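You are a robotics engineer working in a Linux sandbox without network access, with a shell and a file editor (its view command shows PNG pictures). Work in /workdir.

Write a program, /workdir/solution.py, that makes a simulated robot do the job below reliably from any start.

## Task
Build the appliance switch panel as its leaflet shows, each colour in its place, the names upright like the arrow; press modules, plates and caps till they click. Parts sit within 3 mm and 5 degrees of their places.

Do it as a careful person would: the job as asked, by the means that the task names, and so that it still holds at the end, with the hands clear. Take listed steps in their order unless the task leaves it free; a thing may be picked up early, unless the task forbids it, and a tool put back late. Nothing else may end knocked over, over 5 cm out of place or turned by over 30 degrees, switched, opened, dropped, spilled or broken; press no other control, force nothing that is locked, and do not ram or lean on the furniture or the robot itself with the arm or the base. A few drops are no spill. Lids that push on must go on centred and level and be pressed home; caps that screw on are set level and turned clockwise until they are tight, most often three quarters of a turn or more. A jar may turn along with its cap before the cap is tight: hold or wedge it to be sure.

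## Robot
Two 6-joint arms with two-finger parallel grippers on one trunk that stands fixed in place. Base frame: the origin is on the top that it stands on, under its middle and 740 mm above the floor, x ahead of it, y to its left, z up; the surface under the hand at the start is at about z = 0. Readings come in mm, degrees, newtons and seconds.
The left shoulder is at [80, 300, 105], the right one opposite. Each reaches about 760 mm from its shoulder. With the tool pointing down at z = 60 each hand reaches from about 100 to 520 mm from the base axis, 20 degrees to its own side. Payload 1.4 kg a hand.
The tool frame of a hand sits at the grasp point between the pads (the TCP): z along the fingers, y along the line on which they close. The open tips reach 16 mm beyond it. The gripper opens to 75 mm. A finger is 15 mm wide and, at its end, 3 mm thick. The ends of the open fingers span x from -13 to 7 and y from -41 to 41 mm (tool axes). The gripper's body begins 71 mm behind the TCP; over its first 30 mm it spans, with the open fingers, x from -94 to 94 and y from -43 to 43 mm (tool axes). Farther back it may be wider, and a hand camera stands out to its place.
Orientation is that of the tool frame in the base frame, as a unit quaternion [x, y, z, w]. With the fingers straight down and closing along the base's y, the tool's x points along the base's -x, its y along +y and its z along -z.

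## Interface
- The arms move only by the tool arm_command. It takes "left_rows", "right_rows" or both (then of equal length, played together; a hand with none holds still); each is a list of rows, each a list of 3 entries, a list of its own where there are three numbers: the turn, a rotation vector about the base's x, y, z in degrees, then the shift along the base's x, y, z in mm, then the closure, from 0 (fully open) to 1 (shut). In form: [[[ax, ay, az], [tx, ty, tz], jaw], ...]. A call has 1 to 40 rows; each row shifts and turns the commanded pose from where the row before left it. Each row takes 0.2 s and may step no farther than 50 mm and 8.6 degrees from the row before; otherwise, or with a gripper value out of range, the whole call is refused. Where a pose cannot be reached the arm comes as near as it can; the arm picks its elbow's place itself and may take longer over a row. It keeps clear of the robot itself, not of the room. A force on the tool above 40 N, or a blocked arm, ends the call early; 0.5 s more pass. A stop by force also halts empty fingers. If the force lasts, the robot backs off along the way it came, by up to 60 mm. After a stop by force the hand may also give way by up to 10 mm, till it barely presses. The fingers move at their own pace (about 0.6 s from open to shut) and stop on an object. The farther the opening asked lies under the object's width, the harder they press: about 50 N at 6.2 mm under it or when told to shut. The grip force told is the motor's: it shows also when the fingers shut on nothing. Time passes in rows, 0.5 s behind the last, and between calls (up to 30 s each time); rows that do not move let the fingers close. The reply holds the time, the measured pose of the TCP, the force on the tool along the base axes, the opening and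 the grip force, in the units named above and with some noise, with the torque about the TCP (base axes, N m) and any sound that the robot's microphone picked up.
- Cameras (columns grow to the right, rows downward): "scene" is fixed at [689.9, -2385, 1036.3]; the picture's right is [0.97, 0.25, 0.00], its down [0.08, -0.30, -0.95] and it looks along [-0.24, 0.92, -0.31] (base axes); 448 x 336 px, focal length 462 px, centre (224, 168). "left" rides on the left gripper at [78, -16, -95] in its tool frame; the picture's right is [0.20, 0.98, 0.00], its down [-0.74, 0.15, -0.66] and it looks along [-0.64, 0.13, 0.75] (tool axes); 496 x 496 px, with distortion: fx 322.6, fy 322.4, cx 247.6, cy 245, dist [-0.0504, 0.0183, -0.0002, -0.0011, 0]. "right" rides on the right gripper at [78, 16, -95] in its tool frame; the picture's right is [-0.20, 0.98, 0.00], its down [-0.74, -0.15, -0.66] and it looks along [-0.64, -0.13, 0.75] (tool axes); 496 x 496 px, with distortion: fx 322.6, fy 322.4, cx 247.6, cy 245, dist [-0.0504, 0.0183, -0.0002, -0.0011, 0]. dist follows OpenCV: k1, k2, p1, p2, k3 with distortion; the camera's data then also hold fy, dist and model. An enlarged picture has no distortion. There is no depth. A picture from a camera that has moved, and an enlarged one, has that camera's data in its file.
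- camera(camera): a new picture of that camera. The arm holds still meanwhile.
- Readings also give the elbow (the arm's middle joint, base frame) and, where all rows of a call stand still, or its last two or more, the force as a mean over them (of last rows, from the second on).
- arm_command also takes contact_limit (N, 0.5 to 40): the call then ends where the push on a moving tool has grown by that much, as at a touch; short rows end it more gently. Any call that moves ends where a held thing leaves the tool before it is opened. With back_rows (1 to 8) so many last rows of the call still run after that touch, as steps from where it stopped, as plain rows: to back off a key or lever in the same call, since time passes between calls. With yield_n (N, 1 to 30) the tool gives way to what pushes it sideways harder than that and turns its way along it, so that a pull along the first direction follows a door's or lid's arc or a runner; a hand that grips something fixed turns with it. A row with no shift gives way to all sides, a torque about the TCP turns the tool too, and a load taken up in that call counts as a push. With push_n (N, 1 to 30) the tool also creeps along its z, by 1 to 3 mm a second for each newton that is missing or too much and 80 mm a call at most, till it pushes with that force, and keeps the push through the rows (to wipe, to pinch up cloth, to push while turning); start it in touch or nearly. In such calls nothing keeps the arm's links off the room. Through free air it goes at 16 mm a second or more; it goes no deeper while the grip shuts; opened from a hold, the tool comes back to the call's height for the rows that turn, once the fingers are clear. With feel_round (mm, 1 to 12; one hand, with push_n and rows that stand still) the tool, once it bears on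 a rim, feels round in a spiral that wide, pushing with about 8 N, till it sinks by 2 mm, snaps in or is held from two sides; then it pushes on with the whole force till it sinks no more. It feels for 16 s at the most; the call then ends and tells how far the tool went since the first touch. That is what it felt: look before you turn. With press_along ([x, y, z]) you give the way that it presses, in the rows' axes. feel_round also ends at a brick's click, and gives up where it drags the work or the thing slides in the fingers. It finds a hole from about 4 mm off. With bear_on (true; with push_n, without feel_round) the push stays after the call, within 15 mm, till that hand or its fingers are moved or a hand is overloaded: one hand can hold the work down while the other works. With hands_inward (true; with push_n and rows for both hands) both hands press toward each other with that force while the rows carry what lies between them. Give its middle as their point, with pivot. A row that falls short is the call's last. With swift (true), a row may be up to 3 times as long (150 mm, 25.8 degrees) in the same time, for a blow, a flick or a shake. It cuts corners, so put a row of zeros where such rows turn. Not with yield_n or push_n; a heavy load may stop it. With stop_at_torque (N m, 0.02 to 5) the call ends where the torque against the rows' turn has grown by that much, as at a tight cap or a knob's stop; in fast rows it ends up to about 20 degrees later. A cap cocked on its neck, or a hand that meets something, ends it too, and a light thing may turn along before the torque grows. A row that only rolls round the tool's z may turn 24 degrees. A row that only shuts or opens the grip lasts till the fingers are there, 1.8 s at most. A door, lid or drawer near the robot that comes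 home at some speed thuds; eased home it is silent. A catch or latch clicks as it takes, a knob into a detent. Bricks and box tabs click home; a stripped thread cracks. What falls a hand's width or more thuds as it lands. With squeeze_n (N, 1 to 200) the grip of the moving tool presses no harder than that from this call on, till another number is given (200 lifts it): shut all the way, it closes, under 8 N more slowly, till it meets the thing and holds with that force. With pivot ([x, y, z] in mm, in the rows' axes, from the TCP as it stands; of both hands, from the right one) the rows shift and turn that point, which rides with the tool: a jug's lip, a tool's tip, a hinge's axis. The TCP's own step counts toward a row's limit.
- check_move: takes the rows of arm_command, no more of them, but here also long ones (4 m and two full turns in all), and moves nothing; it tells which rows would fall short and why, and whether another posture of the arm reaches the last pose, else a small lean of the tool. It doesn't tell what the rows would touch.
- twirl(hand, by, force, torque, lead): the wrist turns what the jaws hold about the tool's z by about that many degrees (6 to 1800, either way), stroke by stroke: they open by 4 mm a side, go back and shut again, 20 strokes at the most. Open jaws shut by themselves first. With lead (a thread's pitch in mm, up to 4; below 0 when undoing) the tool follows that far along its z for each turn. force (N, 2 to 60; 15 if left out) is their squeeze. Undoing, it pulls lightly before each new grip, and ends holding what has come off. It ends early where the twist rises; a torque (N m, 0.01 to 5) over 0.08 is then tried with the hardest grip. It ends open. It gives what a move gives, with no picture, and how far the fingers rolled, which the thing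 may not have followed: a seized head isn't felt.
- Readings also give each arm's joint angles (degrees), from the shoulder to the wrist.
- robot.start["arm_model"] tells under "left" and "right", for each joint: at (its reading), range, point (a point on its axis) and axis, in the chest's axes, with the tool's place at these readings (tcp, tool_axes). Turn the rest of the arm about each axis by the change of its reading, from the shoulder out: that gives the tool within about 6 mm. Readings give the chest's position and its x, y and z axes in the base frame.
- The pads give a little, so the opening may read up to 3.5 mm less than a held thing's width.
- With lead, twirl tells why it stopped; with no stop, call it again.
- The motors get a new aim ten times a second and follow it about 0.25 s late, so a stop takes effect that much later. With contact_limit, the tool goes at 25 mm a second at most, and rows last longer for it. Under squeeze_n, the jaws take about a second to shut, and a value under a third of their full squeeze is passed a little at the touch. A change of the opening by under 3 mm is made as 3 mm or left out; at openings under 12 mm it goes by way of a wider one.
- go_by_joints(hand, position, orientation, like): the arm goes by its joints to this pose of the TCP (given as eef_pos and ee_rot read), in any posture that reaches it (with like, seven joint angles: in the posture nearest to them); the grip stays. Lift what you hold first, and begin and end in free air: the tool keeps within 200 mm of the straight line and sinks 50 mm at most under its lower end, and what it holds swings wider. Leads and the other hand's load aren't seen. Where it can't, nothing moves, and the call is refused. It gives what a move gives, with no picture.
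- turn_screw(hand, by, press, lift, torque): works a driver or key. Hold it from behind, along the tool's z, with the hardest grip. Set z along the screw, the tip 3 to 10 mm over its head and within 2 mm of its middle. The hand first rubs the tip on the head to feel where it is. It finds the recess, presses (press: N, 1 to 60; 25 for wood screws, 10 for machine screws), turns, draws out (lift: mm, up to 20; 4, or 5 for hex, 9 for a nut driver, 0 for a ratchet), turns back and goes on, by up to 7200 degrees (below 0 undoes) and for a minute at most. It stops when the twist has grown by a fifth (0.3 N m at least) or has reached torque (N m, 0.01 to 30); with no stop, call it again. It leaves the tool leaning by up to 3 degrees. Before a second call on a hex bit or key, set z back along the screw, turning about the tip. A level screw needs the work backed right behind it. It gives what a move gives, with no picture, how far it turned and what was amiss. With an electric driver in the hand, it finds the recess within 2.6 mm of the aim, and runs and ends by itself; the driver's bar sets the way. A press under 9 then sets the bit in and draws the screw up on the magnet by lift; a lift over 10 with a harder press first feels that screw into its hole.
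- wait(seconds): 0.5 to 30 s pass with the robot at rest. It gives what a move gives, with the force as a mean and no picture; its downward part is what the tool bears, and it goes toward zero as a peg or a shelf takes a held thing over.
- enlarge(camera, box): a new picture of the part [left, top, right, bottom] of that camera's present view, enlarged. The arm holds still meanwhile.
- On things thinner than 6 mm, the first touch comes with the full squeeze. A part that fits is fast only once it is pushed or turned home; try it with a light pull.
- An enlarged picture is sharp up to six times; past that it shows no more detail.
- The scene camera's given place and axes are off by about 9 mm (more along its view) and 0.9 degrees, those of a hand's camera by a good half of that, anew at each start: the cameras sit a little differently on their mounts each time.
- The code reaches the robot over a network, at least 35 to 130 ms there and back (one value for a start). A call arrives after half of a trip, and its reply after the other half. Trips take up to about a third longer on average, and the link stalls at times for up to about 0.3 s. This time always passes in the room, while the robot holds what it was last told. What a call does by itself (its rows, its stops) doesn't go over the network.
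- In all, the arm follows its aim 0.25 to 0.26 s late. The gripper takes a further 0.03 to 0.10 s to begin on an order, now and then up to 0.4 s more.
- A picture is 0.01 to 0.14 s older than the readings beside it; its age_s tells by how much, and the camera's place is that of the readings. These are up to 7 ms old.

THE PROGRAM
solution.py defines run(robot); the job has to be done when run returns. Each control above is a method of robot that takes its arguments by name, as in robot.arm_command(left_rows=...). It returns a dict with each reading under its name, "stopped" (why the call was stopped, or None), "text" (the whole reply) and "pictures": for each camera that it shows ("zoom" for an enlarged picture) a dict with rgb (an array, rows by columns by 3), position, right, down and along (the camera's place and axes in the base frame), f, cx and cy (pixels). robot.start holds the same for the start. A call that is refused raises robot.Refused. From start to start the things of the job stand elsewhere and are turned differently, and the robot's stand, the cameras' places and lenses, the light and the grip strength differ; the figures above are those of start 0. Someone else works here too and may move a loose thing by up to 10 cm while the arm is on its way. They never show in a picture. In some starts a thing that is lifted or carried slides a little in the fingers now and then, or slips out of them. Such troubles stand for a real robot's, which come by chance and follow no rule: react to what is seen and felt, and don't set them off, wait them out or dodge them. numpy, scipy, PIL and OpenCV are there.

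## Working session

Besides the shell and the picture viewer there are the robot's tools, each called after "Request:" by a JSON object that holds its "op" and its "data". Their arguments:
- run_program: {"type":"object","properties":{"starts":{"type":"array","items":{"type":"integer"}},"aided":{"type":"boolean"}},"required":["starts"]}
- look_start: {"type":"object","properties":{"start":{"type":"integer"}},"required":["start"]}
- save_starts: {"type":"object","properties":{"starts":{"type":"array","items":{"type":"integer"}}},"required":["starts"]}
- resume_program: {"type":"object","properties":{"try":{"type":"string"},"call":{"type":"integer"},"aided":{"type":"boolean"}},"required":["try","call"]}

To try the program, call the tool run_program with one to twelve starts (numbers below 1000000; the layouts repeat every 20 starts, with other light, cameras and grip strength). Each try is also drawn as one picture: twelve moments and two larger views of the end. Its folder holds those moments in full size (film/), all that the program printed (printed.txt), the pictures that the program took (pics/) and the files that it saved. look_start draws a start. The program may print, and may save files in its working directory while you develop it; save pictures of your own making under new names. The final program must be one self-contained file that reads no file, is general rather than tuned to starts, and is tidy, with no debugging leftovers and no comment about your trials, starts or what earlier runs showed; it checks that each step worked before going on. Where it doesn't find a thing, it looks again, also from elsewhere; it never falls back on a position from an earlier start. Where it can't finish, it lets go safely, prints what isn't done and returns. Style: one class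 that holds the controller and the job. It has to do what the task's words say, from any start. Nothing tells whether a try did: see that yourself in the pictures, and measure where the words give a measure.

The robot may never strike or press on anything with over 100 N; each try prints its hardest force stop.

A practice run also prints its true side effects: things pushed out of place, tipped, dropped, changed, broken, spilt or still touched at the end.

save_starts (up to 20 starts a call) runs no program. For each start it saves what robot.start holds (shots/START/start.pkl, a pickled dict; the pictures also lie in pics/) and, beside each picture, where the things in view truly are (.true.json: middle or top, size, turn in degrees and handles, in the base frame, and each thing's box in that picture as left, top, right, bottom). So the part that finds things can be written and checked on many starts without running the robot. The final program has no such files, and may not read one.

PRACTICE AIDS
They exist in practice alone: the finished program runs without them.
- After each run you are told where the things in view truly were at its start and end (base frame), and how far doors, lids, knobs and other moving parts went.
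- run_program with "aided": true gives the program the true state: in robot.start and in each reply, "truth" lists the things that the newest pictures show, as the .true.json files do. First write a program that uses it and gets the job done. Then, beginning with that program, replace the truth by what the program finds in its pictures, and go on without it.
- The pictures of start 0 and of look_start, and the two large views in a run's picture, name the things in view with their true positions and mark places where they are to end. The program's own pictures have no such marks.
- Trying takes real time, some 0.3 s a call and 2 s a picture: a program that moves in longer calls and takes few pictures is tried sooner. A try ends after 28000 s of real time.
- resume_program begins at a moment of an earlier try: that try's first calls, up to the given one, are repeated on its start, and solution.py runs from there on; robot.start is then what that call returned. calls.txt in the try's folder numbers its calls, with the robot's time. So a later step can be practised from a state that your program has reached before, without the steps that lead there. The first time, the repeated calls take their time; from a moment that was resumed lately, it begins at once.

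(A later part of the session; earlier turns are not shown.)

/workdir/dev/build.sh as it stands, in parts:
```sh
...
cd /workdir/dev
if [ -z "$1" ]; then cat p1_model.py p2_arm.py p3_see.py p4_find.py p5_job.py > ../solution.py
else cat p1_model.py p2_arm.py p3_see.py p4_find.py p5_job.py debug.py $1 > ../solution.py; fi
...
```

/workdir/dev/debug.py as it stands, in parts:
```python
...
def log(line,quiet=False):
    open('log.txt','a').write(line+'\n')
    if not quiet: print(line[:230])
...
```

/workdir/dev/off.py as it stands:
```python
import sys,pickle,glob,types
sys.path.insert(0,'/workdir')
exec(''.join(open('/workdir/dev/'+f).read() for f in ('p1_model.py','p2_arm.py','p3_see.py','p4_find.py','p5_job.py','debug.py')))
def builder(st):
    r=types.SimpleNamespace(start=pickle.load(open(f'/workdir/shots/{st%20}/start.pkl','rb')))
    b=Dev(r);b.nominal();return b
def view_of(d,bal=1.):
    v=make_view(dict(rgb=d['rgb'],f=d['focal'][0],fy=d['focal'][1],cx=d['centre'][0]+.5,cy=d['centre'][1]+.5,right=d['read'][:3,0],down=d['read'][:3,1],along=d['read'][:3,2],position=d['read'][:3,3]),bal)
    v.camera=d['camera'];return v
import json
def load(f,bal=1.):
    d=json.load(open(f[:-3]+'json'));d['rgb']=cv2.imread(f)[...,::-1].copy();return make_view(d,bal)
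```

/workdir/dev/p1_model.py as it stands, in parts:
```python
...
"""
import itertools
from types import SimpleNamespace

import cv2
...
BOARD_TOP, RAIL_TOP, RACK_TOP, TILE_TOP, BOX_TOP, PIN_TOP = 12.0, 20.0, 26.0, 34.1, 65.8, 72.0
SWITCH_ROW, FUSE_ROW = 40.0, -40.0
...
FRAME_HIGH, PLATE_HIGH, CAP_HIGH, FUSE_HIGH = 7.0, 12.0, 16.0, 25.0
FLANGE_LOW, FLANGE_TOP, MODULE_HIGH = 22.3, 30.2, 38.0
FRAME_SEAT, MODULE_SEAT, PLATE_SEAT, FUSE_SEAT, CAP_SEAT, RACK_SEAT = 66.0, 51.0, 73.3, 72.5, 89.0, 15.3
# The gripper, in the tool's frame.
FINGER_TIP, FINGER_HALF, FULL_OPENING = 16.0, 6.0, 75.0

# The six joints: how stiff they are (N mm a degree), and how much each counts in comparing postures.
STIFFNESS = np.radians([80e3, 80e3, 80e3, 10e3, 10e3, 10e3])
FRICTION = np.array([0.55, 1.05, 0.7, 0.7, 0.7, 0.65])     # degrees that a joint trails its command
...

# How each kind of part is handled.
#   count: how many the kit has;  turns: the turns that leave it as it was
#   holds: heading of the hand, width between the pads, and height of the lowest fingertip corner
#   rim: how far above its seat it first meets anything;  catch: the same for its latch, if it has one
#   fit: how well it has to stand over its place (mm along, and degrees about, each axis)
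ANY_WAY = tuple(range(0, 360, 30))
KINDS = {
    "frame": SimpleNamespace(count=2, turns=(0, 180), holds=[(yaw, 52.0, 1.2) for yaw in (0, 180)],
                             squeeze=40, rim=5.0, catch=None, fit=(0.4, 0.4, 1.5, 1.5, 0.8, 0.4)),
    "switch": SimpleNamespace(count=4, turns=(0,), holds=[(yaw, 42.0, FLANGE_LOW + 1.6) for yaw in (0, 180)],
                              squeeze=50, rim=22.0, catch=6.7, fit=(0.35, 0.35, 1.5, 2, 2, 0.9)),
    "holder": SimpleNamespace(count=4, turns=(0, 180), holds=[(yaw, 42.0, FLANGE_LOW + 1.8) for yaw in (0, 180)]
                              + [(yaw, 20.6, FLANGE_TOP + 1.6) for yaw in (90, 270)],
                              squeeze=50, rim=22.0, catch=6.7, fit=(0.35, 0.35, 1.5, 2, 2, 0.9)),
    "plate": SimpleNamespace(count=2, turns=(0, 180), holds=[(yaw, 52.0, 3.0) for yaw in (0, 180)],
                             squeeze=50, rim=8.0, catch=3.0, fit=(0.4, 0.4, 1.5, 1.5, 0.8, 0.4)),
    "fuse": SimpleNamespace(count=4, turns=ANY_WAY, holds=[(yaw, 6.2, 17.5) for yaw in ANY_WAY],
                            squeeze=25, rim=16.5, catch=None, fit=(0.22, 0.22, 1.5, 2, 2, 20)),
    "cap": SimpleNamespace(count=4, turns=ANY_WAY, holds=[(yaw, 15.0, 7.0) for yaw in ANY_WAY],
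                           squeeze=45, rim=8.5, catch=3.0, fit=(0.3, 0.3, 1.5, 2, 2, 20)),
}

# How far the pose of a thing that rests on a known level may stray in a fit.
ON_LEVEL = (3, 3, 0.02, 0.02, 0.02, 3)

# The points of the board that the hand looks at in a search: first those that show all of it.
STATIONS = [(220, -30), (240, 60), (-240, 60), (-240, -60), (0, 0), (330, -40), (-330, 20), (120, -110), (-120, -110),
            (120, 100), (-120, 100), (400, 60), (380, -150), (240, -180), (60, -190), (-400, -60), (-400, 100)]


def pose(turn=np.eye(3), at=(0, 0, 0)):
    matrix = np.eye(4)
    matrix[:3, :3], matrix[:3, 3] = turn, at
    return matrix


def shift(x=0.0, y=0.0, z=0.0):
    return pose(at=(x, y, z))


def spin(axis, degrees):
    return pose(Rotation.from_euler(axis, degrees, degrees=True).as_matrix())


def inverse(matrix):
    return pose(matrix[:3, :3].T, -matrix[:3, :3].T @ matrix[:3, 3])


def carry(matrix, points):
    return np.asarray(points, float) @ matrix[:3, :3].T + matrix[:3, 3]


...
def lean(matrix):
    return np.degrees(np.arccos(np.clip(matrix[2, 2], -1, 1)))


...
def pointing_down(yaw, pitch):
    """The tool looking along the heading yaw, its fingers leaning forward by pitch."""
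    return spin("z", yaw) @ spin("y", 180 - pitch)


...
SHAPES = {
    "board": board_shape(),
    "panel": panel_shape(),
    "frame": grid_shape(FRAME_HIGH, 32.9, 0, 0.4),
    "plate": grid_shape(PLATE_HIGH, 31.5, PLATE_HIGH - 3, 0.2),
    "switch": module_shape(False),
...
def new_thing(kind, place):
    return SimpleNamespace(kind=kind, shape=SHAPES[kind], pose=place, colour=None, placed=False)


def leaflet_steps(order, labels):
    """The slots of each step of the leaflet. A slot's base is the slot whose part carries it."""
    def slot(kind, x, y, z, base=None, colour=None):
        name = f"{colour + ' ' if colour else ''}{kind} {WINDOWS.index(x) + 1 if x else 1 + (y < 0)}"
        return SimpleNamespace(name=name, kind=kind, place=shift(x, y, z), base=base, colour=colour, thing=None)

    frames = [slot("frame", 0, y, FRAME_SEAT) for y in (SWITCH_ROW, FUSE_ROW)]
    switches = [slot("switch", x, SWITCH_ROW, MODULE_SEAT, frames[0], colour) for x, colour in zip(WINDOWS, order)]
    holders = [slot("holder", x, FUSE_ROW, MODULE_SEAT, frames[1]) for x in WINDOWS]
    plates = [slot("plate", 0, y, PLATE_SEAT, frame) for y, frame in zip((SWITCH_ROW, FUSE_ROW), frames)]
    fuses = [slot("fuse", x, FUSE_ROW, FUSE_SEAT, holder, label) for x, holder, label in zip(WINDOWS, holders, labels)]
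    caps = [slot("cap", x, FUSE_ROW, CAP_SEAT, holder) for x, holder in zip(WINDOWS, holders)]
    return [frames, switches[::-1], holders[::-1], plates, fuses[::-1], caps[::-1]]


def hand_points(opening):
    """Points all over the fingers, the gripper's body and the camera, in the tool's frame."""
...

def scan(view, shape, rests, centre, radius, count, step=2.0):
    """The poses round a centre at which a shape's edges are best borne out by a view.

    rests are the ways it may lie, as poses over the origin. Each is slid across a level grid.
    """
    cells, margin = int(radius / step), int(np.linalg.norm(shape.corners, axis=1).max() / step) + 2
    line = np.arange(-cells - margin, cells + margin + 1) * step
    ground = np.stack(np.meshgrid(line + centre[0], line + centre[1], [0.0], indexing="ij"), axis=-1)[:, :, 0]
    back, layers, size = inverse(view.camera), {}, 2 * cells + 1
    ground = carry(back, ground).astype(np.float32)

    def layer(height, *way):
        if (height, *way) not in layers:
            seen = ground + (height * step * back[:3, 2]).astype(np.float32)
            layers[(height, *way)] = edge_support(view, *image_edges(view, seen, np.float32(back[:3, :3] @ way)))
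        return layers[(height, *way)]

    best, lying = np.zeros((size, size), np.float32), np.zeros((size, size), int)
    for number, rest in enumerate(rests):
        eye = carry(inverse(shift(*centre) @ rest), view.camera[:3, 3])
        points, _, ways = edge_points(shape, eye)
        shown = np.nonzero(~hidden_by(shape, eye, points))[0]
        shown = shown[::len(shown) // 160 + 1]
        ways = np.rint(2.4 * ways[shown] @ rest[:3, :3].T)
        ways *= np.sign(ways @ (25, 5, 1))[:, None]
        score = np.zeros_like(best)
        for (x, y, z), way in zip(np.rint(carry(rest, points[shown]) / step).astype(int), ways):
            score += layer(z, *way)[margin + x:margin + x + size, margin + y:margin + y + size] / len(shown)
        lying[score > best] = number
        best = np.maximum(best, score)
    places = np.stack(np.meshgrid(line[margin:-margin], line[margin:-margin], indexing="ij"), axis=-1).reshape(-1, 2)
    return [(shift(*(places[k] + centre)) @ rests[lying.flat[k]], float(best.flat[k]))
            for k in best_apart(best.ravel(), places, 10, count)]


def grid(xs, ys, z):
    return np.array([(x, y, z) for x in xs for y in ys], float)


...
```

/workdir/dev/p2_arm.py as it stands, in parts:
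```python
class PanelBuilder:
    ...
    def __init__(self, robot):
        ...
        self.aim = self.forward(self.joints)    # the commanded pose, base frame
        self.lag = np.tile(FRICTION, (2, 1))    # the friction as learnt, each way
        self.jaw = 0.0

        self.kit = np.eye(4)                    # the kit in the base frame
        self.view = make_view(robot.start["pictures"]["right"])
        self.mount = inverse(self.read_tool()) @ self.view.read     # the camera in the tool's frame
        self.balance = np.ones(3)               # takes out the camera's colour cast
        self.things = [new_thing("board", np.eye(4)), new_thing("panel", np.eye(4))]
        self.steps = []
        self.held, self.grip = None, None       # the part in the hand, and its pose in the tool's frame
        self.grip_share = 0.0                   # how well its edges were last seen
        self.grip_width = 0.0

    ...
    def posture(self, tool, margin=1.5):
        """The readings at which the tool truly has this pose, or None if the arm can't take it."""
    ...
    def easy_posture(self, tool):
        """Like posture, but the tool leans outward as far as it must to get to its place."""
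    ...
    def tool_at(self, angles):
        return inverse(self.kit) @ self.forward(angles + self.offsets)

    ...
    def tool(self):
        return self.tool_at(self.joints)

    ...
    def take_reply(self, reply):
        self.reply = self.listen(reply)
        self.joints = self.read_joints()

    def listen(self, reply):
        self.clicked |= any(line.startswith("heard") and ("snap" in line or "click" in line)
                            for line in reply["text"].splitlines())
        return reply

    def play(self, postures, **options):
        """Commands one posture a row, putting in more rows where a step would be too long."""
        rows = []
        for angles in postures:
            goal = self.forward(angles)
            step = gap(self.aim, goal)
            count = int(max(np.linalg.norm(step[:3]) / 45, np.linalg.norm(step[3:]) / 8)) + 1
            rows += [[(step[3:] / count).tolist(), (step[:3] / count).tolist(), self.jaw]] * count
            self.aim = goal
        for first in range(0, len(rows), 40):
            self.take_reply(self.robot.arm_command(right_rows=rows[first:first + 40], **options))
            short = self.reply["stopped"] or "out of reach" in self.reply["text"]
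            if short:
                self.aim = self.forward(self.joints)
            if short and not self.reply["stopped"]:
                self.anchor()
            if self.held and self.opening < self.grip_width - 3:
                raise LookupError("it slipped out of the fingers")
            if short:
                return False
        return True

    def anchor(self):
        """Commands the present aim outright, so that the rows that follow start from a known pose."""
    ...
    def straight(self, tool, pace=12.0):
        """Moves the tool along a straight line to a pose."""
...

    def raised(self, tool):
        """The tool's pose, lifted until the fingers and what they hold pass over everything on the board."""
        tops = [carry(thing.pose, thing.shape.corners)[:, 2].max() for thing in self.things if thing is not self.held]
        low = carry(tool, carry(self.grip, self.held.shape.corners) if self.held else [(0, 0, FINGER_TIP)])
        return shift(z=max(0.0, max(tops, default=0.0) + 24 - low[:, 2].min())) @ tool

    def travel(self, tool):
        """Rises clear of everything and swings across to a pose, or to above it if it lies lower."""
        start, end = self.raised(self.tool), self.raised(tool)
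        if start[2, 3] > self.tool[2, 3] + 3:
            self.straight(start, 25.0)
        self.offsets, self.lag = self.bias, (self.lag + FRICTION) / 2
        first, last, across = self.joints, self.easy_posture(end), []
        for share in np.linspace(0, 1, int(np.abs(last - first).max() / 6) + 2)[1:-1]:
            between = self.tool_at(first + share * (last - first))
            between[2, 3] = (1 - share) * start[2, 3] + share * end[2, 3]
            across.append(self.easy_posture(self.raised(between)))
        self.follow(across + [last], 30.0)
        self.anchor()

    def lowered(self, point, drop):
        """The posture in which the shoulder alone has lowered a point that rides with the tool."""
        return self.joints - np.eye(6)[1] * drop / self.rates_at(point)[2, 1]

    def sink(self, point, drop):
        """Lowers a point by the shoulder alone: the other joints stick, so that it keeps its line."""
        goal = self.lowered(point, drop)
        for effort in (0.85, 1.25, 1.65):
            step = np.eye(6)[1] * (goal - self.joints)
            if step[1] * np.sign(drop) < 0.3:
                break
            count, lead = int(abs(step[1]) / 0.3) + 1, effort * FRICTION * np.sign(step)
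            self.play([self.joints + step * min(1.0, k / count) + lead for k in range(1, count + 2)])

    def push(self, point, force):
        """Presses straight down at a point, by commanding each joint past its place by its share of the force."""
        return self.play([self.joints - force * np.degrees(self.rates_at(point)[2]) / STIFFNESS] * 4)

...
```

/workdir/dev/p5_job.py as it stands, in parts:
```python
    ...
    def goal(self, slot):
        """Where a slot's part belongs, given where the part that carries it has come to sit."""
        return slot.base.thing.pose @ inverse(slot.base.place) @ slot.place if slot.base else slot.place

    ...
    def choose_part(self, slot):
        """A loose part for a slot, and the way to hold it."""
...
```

View /tmp/m.png

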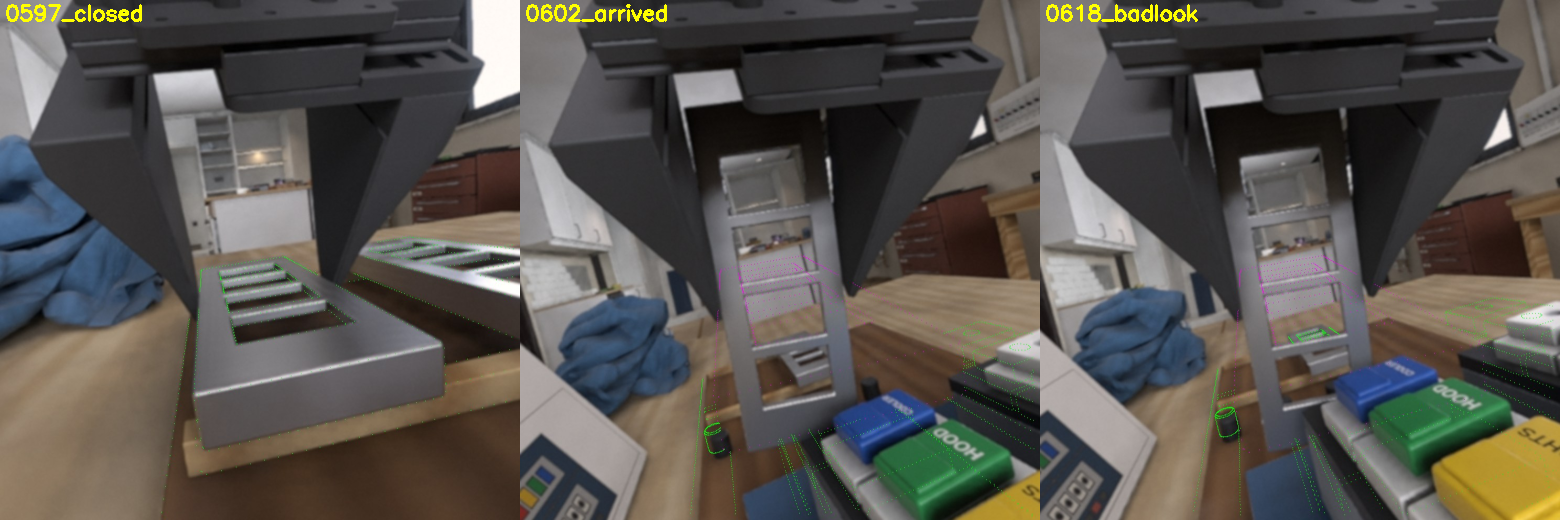

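```bash
cd /workdir/dev; ls ../runs/026_start207/*.pkl | tail -12 | xargs -n1 basename | tr '\n' ' '; cat > h1.py <<'E'
from off import *
b=builder(7)
d=pickle.load(open('/workdir/runs/026_start207/state_0566_placed.pkl','rb'));b.__dict__.update(d)
for t in b.things: t.shape=SHAPES[t.kind]
b.can_reach=lambda a:True
slot=b.steps[3][0];t,p=b.choose_part(slot)
b.joints=b.posture(t.pose@p.grasp);b.held=t;b.grip=inverse(p.grasp)
def follow(ps,pace=0):
    for q in ps:
        b.joints=q;P=b.tool@b.grip;c=carry(P,[(-73,0,0),(73,0,0)])
        print(q.round(0),'near',c[0].round(),'far',c[1].round())
    print()
b.follow=follow;b.anchor=lambda:None
b.straight(shift(z=16)@b.tool)
b.travel(b.goal(slot)@inverse(b.grip))
E
python3 h1.py
```

```text
state_0637_lost.pkl state_0674_lost.pkl state_0689_lost.pkl state_0743_failed.pkl state_0755_lost.pkl state_0769_lost.pkl state_0783_lost.pkl state_0797_lost.pkl state_0811_lost.pkl state_0825_lost.pkl state_0834_error.pkl state_0834_failed.pkl [ -7.  55.  47.  50. 112.  29.] near [212.  90.  28.] far [358.  90.  28.]
[ -7.  55.  45.  52. 112.  29.] near [212.  90.  36.] far [358.  90.  36.]

[ -7.  56.  42.  55. 112.  29.] near [212.  90.  47.] far [358.  90.  47.]
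[ -7.  57.  37.  58. 112.  29.] near [212.  90.  58.] far [358.  90.  58.]
[ -7.  58.  31.  63. 112.  29.] near [211.  90.  69.] far [357.  90.  69.]
[ -7.  55.  37.  59. 112.  29.] near [212.  91.  79.] far [358.  91.  83.]
[ -7.  57.  30.  64. 112.  29.] near [212.  91.  90.] far [358.  91.  94.]
[ -7.  53.  35.  60. 112.  29.] near [213.  91.  99.] far [358.  91. 107.]
[ -6.  50.  39.  57. 113.  29.] near [213.  92. 108.] far [359.  91. 121.]

[ -4.  46.  45.  57. 114.  31.] near [185.  98. 115.] far [330.  99. 124.]
[ -2.  41.  53.  56. 115.  34.] near [157. 103. 115.] far [303. 104. 122.]
[  1.  37.  60.  55. 116.  36.] near [130. 106. 115.] far [276. 106. 120.]
[  3.  32.  67.  54. 117.  39.] near [102. 106. 115.] far [248. 106. 119.]
[  6.  28.  73.  54. 118.  41.] near [ 75. 103. 115.] far [221. 103. 117.]
[  8.  24.  79.  54. 119.  44.] near [ 47.  98. 115.] far [193.  98. 116.]
[ 10.  20.  84.  54. 120.  46.] near [ 21.  90. 114.] far [167.  90. 115.]
[ 13.  15.  90.  55. 121.  49.] near [ -4.  80. 114.] far [142.  81. 114.]
[ 15.  11.  95.  56. 122.  51.] near [-29.  69. 114.] far [117.  69. 114.]
[ 18.   7. 100.  57. 123.  54.] near [-52.  55. 114.] far [ 94.  56. 114.]
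[ 20.   2. 105.  59. 124.  56.] near [-73.  39. 114.] far [ 73.  40. 114.]
```

```bash
cd /workdir/runs; grep -hE "^[0-9]+ inspect" 02*/log.txt | python3 -c "
import sys,re,numpy as np,collections
D=collections.defaultdict(list)
for l in sys.stdin:
    m=re.match(r'\d+ inspect (\w+) \[(.*?)\] (\w+) \[(.*?)\] (\S+)',l)
    if not m: continue
    c=np.array([float(x) for x in m[4].split()]);L=np.log(c+4)
    D[m[1],m[3]].append([L[0]-L[1],L[2]-L[1],float(m[5])])
for k,v in sorted(D.items()):
    v=np.array(v);print(k,len(v),v.min(0).round(2),v.max(0).round(2))
"; grep -hE "^[0-9]+ sits" 026*/log.txt | python3 -c "
import sys,re,numpy as np,collections
D=collections.defaultdict(list)
for l in sys.stdin:
    m=re.match(r'\d+ sits (?:\w+ )?(\w+) \d \[(.*?)\] (\S+)',l)
    D[m[1]].append([float(x) for x in m[2].split()]+[float(m[3])])
np.set_printoptions(precision=2,suppress=True)
for k,v in sorted(D.items()):
    v=np.array(v);print(k,len(v),'mean',v.mean(0),'sd',v.std(0),'minshare',v[:,6].min())
"; grep -hE "^[0-9]+ click" 026*/log.txt | awk '{print $3}' | sort -n | uniq -c
```

```text
('cap', 'grey') 44 [-0.06 -0.04  0.53] [0.04 0.03 1.1 ]
('frame', 'grey') 23 [-0.05 -0.02  0.66] [0.03 0.03 1.07]
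('fuse', 'grey') 20 [ 0.07 -0.14  0.66] [ 0.16 -0.05  1.09]
('fuse', 'red') 22 [ 0.74 -0.34  1.01] [ 0.95 -0.23  1.49]
('fuse', 'wood') 8 [ 0.12 -0.16  0.75] [ 0.15 -0.12  0.89]
('holder', 'green') 1 [-0.7  -0.46  1.33] [-0.7  -0.46  1.33]
('holder', 'grey') 44 [-0.07 -0.06  2.58] [0.03 0.07 4.14]
('plate', 'grey') 27 [-0.05 -0.03  1.21] [0.05 0.04 2.37]
('switch', 'blue') 11 [-0.59  0.48  1.12] [-0.48  0.62  1.99]
('switch', 'green') 10 [-0.75 -0.54  1.  ] [-0.69 -0.45  1.73]
('switch', 'grey') 5 [ 0.02 -0.05  2.88] [ 0.03 -0.05  3.86]
('switch', 'red') 12 [ 0.8  -0.23  1.07] [ 1.   -0.13  1.84]
('switch', 'yellow') 12 [ 0.1  -1.39  1.57] [ 0.2  -0.8   2.61]
cap 27 mean [0.38 0.27 0.01 0.06 0.05 0.   0.86] sd [0.52 0.3  0.21 0.13 0.08 0.   0.02] minshare 0.8
frame 16 mean [-0.32 -0.09  0.55 -0.07  0.16 -0.06  0.74] sd [0.31 0.19 0.34 0.13 0.16 0.18 0.04] minshare 0.62
fuse 26 mean [-0.28 -0.46  0.6  -0.11  0.05 -0.    0.89] sd [0.46 0.34 0.12 0.06 0.05 0.01 0.03] minshare 0.81
holder 32 mean [ 0.06  0.03  0.88 -0.48  0.36  0.35  0.78] sd [0.49 0.21 0.58 0.24 0.73 0.42 0.05] minshare 0.68
plate 13 mean [-0.22  0.42  0.33 -0.29 -0.13 -0.45  0.79] sd [0.76 0.2  0.49 0.26 0.19 0.28 0.06] minshare 0.62
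switch 31 mean [ 0.27  0.02  0.5  -0.67  0.06  0.33  0.75] sd [0.37 0.18 0.31 0.36 0.67 0.33 0.05] minshare 0.66
      1 12
      3 16
     66 20
     27 24
      4 28
      1 32
```

```bash
cd /workdir/dev; grep -h '^!!' ../runs/026_start21[1469]/log.txt ../runs/026_start209/log.txt | grep -v "'heard: snap'\]" | cut -c1-260 | head; mkdir -p ../old/v026; cp p*.py debug.py ../old/v026/
python3 - <<'E'
import re
s=open('p1_model.py').read()
a=s.index('# How each kind of part is handled.');b=s.index('def pose(')
s=s[:a]+'''# How each kind of part is handled.
#   count: how many the kit has;  turns: the turns that leave it as it was
#   holds: the ways to seat it: heading of the hand, width between the pads, height of the fingertips
#   handles: the ways just to move it: a point, the turn that lays y along the closing line, the width
#   rests: the ways it may lie (tipped by, rolled by), first the one from which it is best taken
#   rim: how far above its seat it first meets anything;  catch: the same for its latch, if it has one
#   fit: how well it has to stand over its place (mm along, and degrees about, each axis)
ANY_WAY = tuple(range(0, 360, 30))
BAR = dict(count=2, turns=(0, 180), rests=[(0, 0)], fit=(0.4, 0.4, 1.5, 1.5, 0.8, 0.4),
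           handles=[((x, 0, 4), "z", 0, 52.0) for x in (0, -45, 45)])
MODULE = dict(count=4, rests=[(0, 0), (83.6, 0), (77.4, 90), (180, 0)], fit=(0.35, 0.35, 1.5, 2, 2, 0.9),
              handles=[((0, 0, 26), "z", 0, 42.0), ((0, 0, 26), "z", 90, 26.0)], squeeze=50, rim=22.0, catch=6.7)
KINDS = {
    "frame": SimpleNamespace(holds=[(yaw, 52.0, 1.2) for yaw in (0, 180)], squeeze=40, rim=5.0, catch=None, **BAR),
    "plate": SimpleNamespace(holds=[(yaw, 52.0, 3.0) for yaw in (0, 180)], squeeze=50, rim=8.0, catch=3.0, **BAR),
    "switch": SimpleNamespace(turns=(0,), holds=[(yaw, 42.0, FLANGE_LOW + 1.6) for yaw in (0, 180)], **MODULE),
    "holder": SimpleNamespace(turns=(0, 180), holds=[(yaw, 42.0, FLANGE_LOW + 1.8) for yaw in (0, 180)]
                              + [(yaw, 20.6, FLANGE_TOP + 1.6) for yaw in (90, 270)], **MODULE),
    "fuse": SimpleNamespace(count=4, turns=ANY_WAY, holds=[(yaw, 6.2, 17.5) for yaw in ANY_WAY],
                            handles=[((0, 0, 19), "z", yaw, 6.2) for yaw in ANY_WAY[:6]]
                            + [((0, y, 12.5), "x", 90, 25.0) for y in (0, -4, 4)],
                            rests=[(90, 0), (0, 0)], squeeze=25, rim=16.5, catch=None, fit=(0.22, 0.22, 1.5, 2, 2, 20)),
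    "cap": SimpleNamespace(count=4, turns=ANY_WAY, holds=[(yaw, 15.0, 7.0) for yaw in ANY_WAY],
                           handles=[((0, 0, 10), "z", yaw, 15.0) for yaw in ANY_WAY[:6]] + [((0, 0, 8), "x", 90, 16.0)],
                           rests=[(0, 0), (90, 0), (180, 0)], squeeze=45, rim=8.5, catch=3.0,
                           fit=(0.3, 0.3, 1.5, 2, 2, 20)),
}

# How far a fit may move a thing that rests on a known level, and one that lies askew.
ON_LEVEL, ASKEW = (3, 3, 0.02, 0.02, 0.02, 3), (3, 3, 2, 5, 5, 5)

# The heights at which a stray part may come to rest.
LEVELS = (0.0, BOARD_TOP, RAIL_TOP, RACK_TOP, TILE_TOP, BOX_TOP, FRAME_SEAT + FRAME_HIGH, PLATE_SEAT + PLATE_HIGH)

# The points that the hand looks at in a search: first those that show all of the board, then those round it.
BOARD_STATIONS = [(220, -30), (240, 60), (-240, 60), (-240, -60), (0, 0), (330, -40), (-330, 20)]
OTHER_STATIONS = [(120, -110), (-120, -110), (120, 100), (-120, 100), (400, 60), (380, -150), (240, -180), (60, -190),
                  (-400, -60), (-400, 100)]

# Where a part is aimed in successive tries to get it in, beside the place as measured (mm).
ASIDES = ((0, 0), (0, 0), (0.6, 0), (-0.6, 0), (0, 0.6), (0, -0.6), (1.1, 0), (-1.1, 0))


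'''+s[b:]
s=s.replace('''FINGER_TIP, FINGER_HALF, FULL_OPENING = 16.0, 6.0, 75.0
''','''FINGER_TIP, FINGER_HALF, FULL_OPENING = 16.0, 6.0, 75.0
MOST_LEAN = 38.5    # degrees that the hand can lean before its body meets the table
''')
s=s.replace('''    return SimpleNamespace(kind=kind, shape=SHAPES[kind], pose=place, colour=None, placed=False)
''','''    return SimpleNamespace(kind=kind, shape=SHAPES[kind], pose=place, spread=ON_LEVEL, colour=None,
                           on_panel=kind == "panel")


def lowest(shape, place):
    return carry(place, shape.corners)[:, 2].min()


def grounded(shape, turn):
    """The pose in which a shape, turned so, touches the level z = 0 with its middle over the origin."""
    middle = carry(turn, (shape.corners.min(0) + shape.corners.max(0)) / 2)
    return shift(-middle[0], -middle[1], -lowest(shape, turn)) @ turn


def rests(kind):
    """The poses in which a part may lie at the origin. Tipped over, its top points along -x."""
    return [grounded(SHAPES[kind], spin("y", -tipped) @ spin("z", rolled)) for tipped, rolled in KINDS[kind].rests]


def new_plan(grasp, width, cost):
    """A way to hold a part: the tool's pose in its frame. With a turn, it can be seated so, turned by that."""
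    return SimpleNamespace(grasp=grasp, width=width, cost=cost, spare=0, turn=None)


def seating_plans(thing):
    """The ways to hold a part that stands upright."""
    for (yaw, width, low), pitch in itertools.product(KINDS[thing.kind].holds, range(-10, 41, 5)):
        tips = low + FINGER_HALF * abs(np.sin(np.radians(pitch)))
        grasp = shift(z=tips) @ pointing_down(yaw, pitch) @ shift(z=-FINGER_TIP)
        yield new_plan(grasp, width, abs(pitch - 2) - 0.5 * width)


def moving_plans(thing, rest):
    """The ways to hold a part however it lies. The cost is how far the hand would lean with the part at a rest."""
    handles, floor = KINDS[thing.kind].handles, lowest(thing.shape, thing.pose)
    for (point, axis, turn, width), angle, side in itertools.product(handles, range(0, 360, 2), (0, 180)):
        tool = thing.pose @ shift(*point) @ spin(axis, turn) @ spin("y", angle) @ spin("z", side)
        slant = 180 - lean(tool)
        if slant <= MOST_LEAN and abs(tool[2, 1]) < 0.42 and (angle % 6 == 0 or slant > MOST_LEAN - 2):
            corners = carry(tool, grid((-FINGER_HALF, FINGER_HALF), (-width / 2, width / 2), 4))
            tool = shift(z=max(0.0, floor + 0.4 - corners[:, 2].min())) @ tool @ shift(z=4 - FINGER_TIP)
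            grasp = inverse(thing.pose) @ tool
            off_centre = np.linalg.norm(np.subtract(point, handles[0][0]))
            yield new_plan(grasp, width, 180 - lean(rest @ grasp) + 0.5 * off_centre)
''')
s=s.replace('''    """The slots of each step of the leaflet. A slot's base is the slot whose part carries it."""''','''    """The slots of each step of the leaflet, in the panel's frame. A fuse or a cap goes by its holder's slot."""''')
s=s.replace('''    def slot(kind, x, y, z, base=None, colour=None):''','''    def slot(kind, x, y, z, colour=None, base=None):''')
s=s.replace('MODULE_SEAT, frames[0], colour)','MODULE_SEAT, colour)').replace('MODULE_SEAT, frames[1])','MODULE_SEAT)')
s=s.replace('[slot("plate", 0, y, PLATE_SEAT, frame) for y, frame in zip((SWITCH_ROW, FUSE_ROW), frames)]','[slot("plate", 0, y, PLATE_SEAT) for y in (SWITCH_ROW, FUSE_ROW)]')
s=s.replace('FUSE_SEAT, holder, label)','FUSE_SEAT, label, holder)').replace('CAP_SEAT, holder) for','CAP_SEAT, None, holder) for')
s=s.replace('''def scan(view, shape, rests, centre, radius, count, step=2.0):''','''def scan(view, shape, stances, centre, radius, count, step=2.0):''').replace('    rests are the ways it may lie','    stances are the ways it may lie')
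a=s.index('def scan(');b=s.index('def grid(')
s=s[:a]+s[a:b].replace('number, rest in enumerate(rests)','number, stance in enumerate(stances)').replace('@ rest)','@ stance)').replace('@ rest[','@ stance[').replace('carry(rest,','carry(stance,').replace('@ rests[','@ stances[')+s[b:]
open('p1_model.py','w').write(s)

s=open('p2_arm.py').read()
s=s.replace('''        self.things = [new_thing("board", np.eye(4)), new_thing("panel", np.eye(4))]
''','''        self.board, self.panel = new_thing("board", np.eye(4)), new_thing("panel", np.eye(4))
        self.things = [self.board, self.panel]
''')
s=s.replace('''        self.clicked |= any(line.startswith("heard") and ("snap" in line or "click" in line)
                            for line in reply["text"].splitlines())
''','''        for sound in re.findall("snap|click|pop", " ".join(re.findall("^heard.*", reply["text"], re.MULTILINE))):
            self.clicked = sound != "pop"
''')
s=s.replace('''            if self.held and self.opening < self.grip_width - 3:
                raise LookupError("it slipped out of the fingers")
''','''            if self.held and (self.opening < self.grip_width - 3 or "left the tool" in str(self.reply["stopped"])):
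                self.take_reply(self.robot.wait(seconds=1.5))
                self.grip_width = self.opening
                if self.opening < 2:
                    raise LookupError("it slipped out of the fingers")
''')
a=s.index('    def raised(');b=s.index('    def lowered(')
s=s[:a]+'''    def raised(self, tool):
        """The tool's pose, lifted until the hand and what it holds, should that swing, pass over everything."""
        top = max(carry(thing.pose, thing.shape.corners)[:, 2].max() for thing in self.things if thing is not self.held)
        low = carry(tool, hand_points(self.opening))[:, 2].min()
        for swing in (-35, 0, 35) if self.held else ():
            low = min(low, lowest(self.held.shape, self.swung(tool, swing)))
        return shift(z=max(0.0, top + 24 - low)) @ tool

    def swung(self, tool, angle):
        """The held part's pose, had it swung by an angle between the fingertips."""
        return tool @ shift(z=FINGER_TIP - 2) @ spin("y", angle) @ shift(z=2 - FINGER_TIP) @ self.grip

    def rise(self):
        clear = self.raised(self.tool)
        return clear[2, 3] < self.tool[2, 3] + 3 or self.straight(clear, 25.0)

    def travel(self, tool):
        """Rises clear of everything and swings across to a pose, or to above it if it lies lower.

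        Tells whether the arm got there.
        """
        for _ in range(3):
            start, end = self.raised(self.tool), self.raised(tool)
            if not self.rise():
                continue
            self.offsets, self.lag = self.bias, (self.lag + FRICTION) / 2
            first, last, across = self.joints, self.easy_posture(end), []
            for share in np.linspace(0, 1, int(np.abs(last - first).max() / 6) + 2)[1:-1]:
                between = self.tool_at(first + share * (last - first))
                between[2, 3] = (1 - share) * start[2, 3] + share * end[2, 3]
                across.append(self.easy_posture(self.raised(between)))
            if self.follow(across + [last], 30.0):
                self.anchor()
                return True
        return False

'''+s[b:]
open('p2_arm.py','w').write(s)
s=open('p1_model.py').read().replace('import itertools\n','import itertools\nimport re\n');open('p1_model.py','w').write(s)
E
grep -n "def scan" -A36 p1_model.py | head -50; grep -h "right joints allow\|stops so far" ../runs/026_start214/*.txt | head -3
```

```text
!! 627 arm_command 750.0 None ['heard: pop']
553:def scan(view, shape, stances, centre, radius, count, step=2.0):
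554-    """The poses round a centre at which a shape's edges are best borne out by a view.
555-
556-    stances are the ways it may lie, as poses over the origin. Each is slid across a level grid.
557-    """
558-    cells, margin = int(radius / step), int(np.linalg.norm(shape.corners, axis=1).max() / step) + 2
559-    line = np.arange(-cells - margin, cells + margin + 1) * step
560-    ground = np.stack(np.meshgrid(line + centre[0], line + centre[1], [0.0], indexing="ij"), axis=-1)[:, :, 0]
561-    back, layers, size = inverse(view.camera), {}, 2 * cells + 1
562-    ground = carry(back, ground).astype(np.float32)
563-
564-    def layer(height, *way):
565-        if (height, *way) not in layers:
566-            seen = ground + (height * step * back[:3, 2]).astype(np.float32)
567-            layers[(height, *way)] = edge_support(view, *image_edges(view, seen, np.float32(back[:3, :3] @ way)))
568-        return layers[(height, *way)]
569-
570-    best, lying = np.zeros((size, size), np.float32), np.zeros((size, size), int)
571-    for number, stance in enumerate(stances):
572-        eye = carry(inverse(shift(*centre) @ stance), view.camera[:3, 3])
573-        points, _, ways = edge_points(shape, eye)
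574-        shown = np.nonzero(~hidden_by(shape, eye, points))[0]
575-        shown = shown[::len(shown) // 160 + 1]
576-        ways = np.rint(2.4 * ways[shown] @ stance[:3, :3].T)
577-        ways *= np.sign(ways @ (25, 5, 1))[:, None]
578-        score = np.zeros_like(best)
579-        for (x, y, z), way in zip(np.rint(carry(stance, points[shown]) / step).astype(int), ways):
580-            score += layer(z, *way)[margin + x:margin + x + size, margin + y:margin + y + size] / len(shown)
581-        lying[score > best] = number
582-        best = np.maximum(best, score)
583-    places = np.stack(np.meshgrid(line[margin:-margin], line[margin:-margin], indexing="ij"), axis=-1).reshape(-1, 2)
584-    return [(shift(*(places[k] + centre)) @ stances[lying.flat[k]], float(best.flat[k]))
585-            for k in best_apart(best.ravel(), places, 10, count)]
586-
587-
588-def grid(xs, ys, z):
589-    return np.array([(x, y, z) for x in xs for y in ys], float)
```

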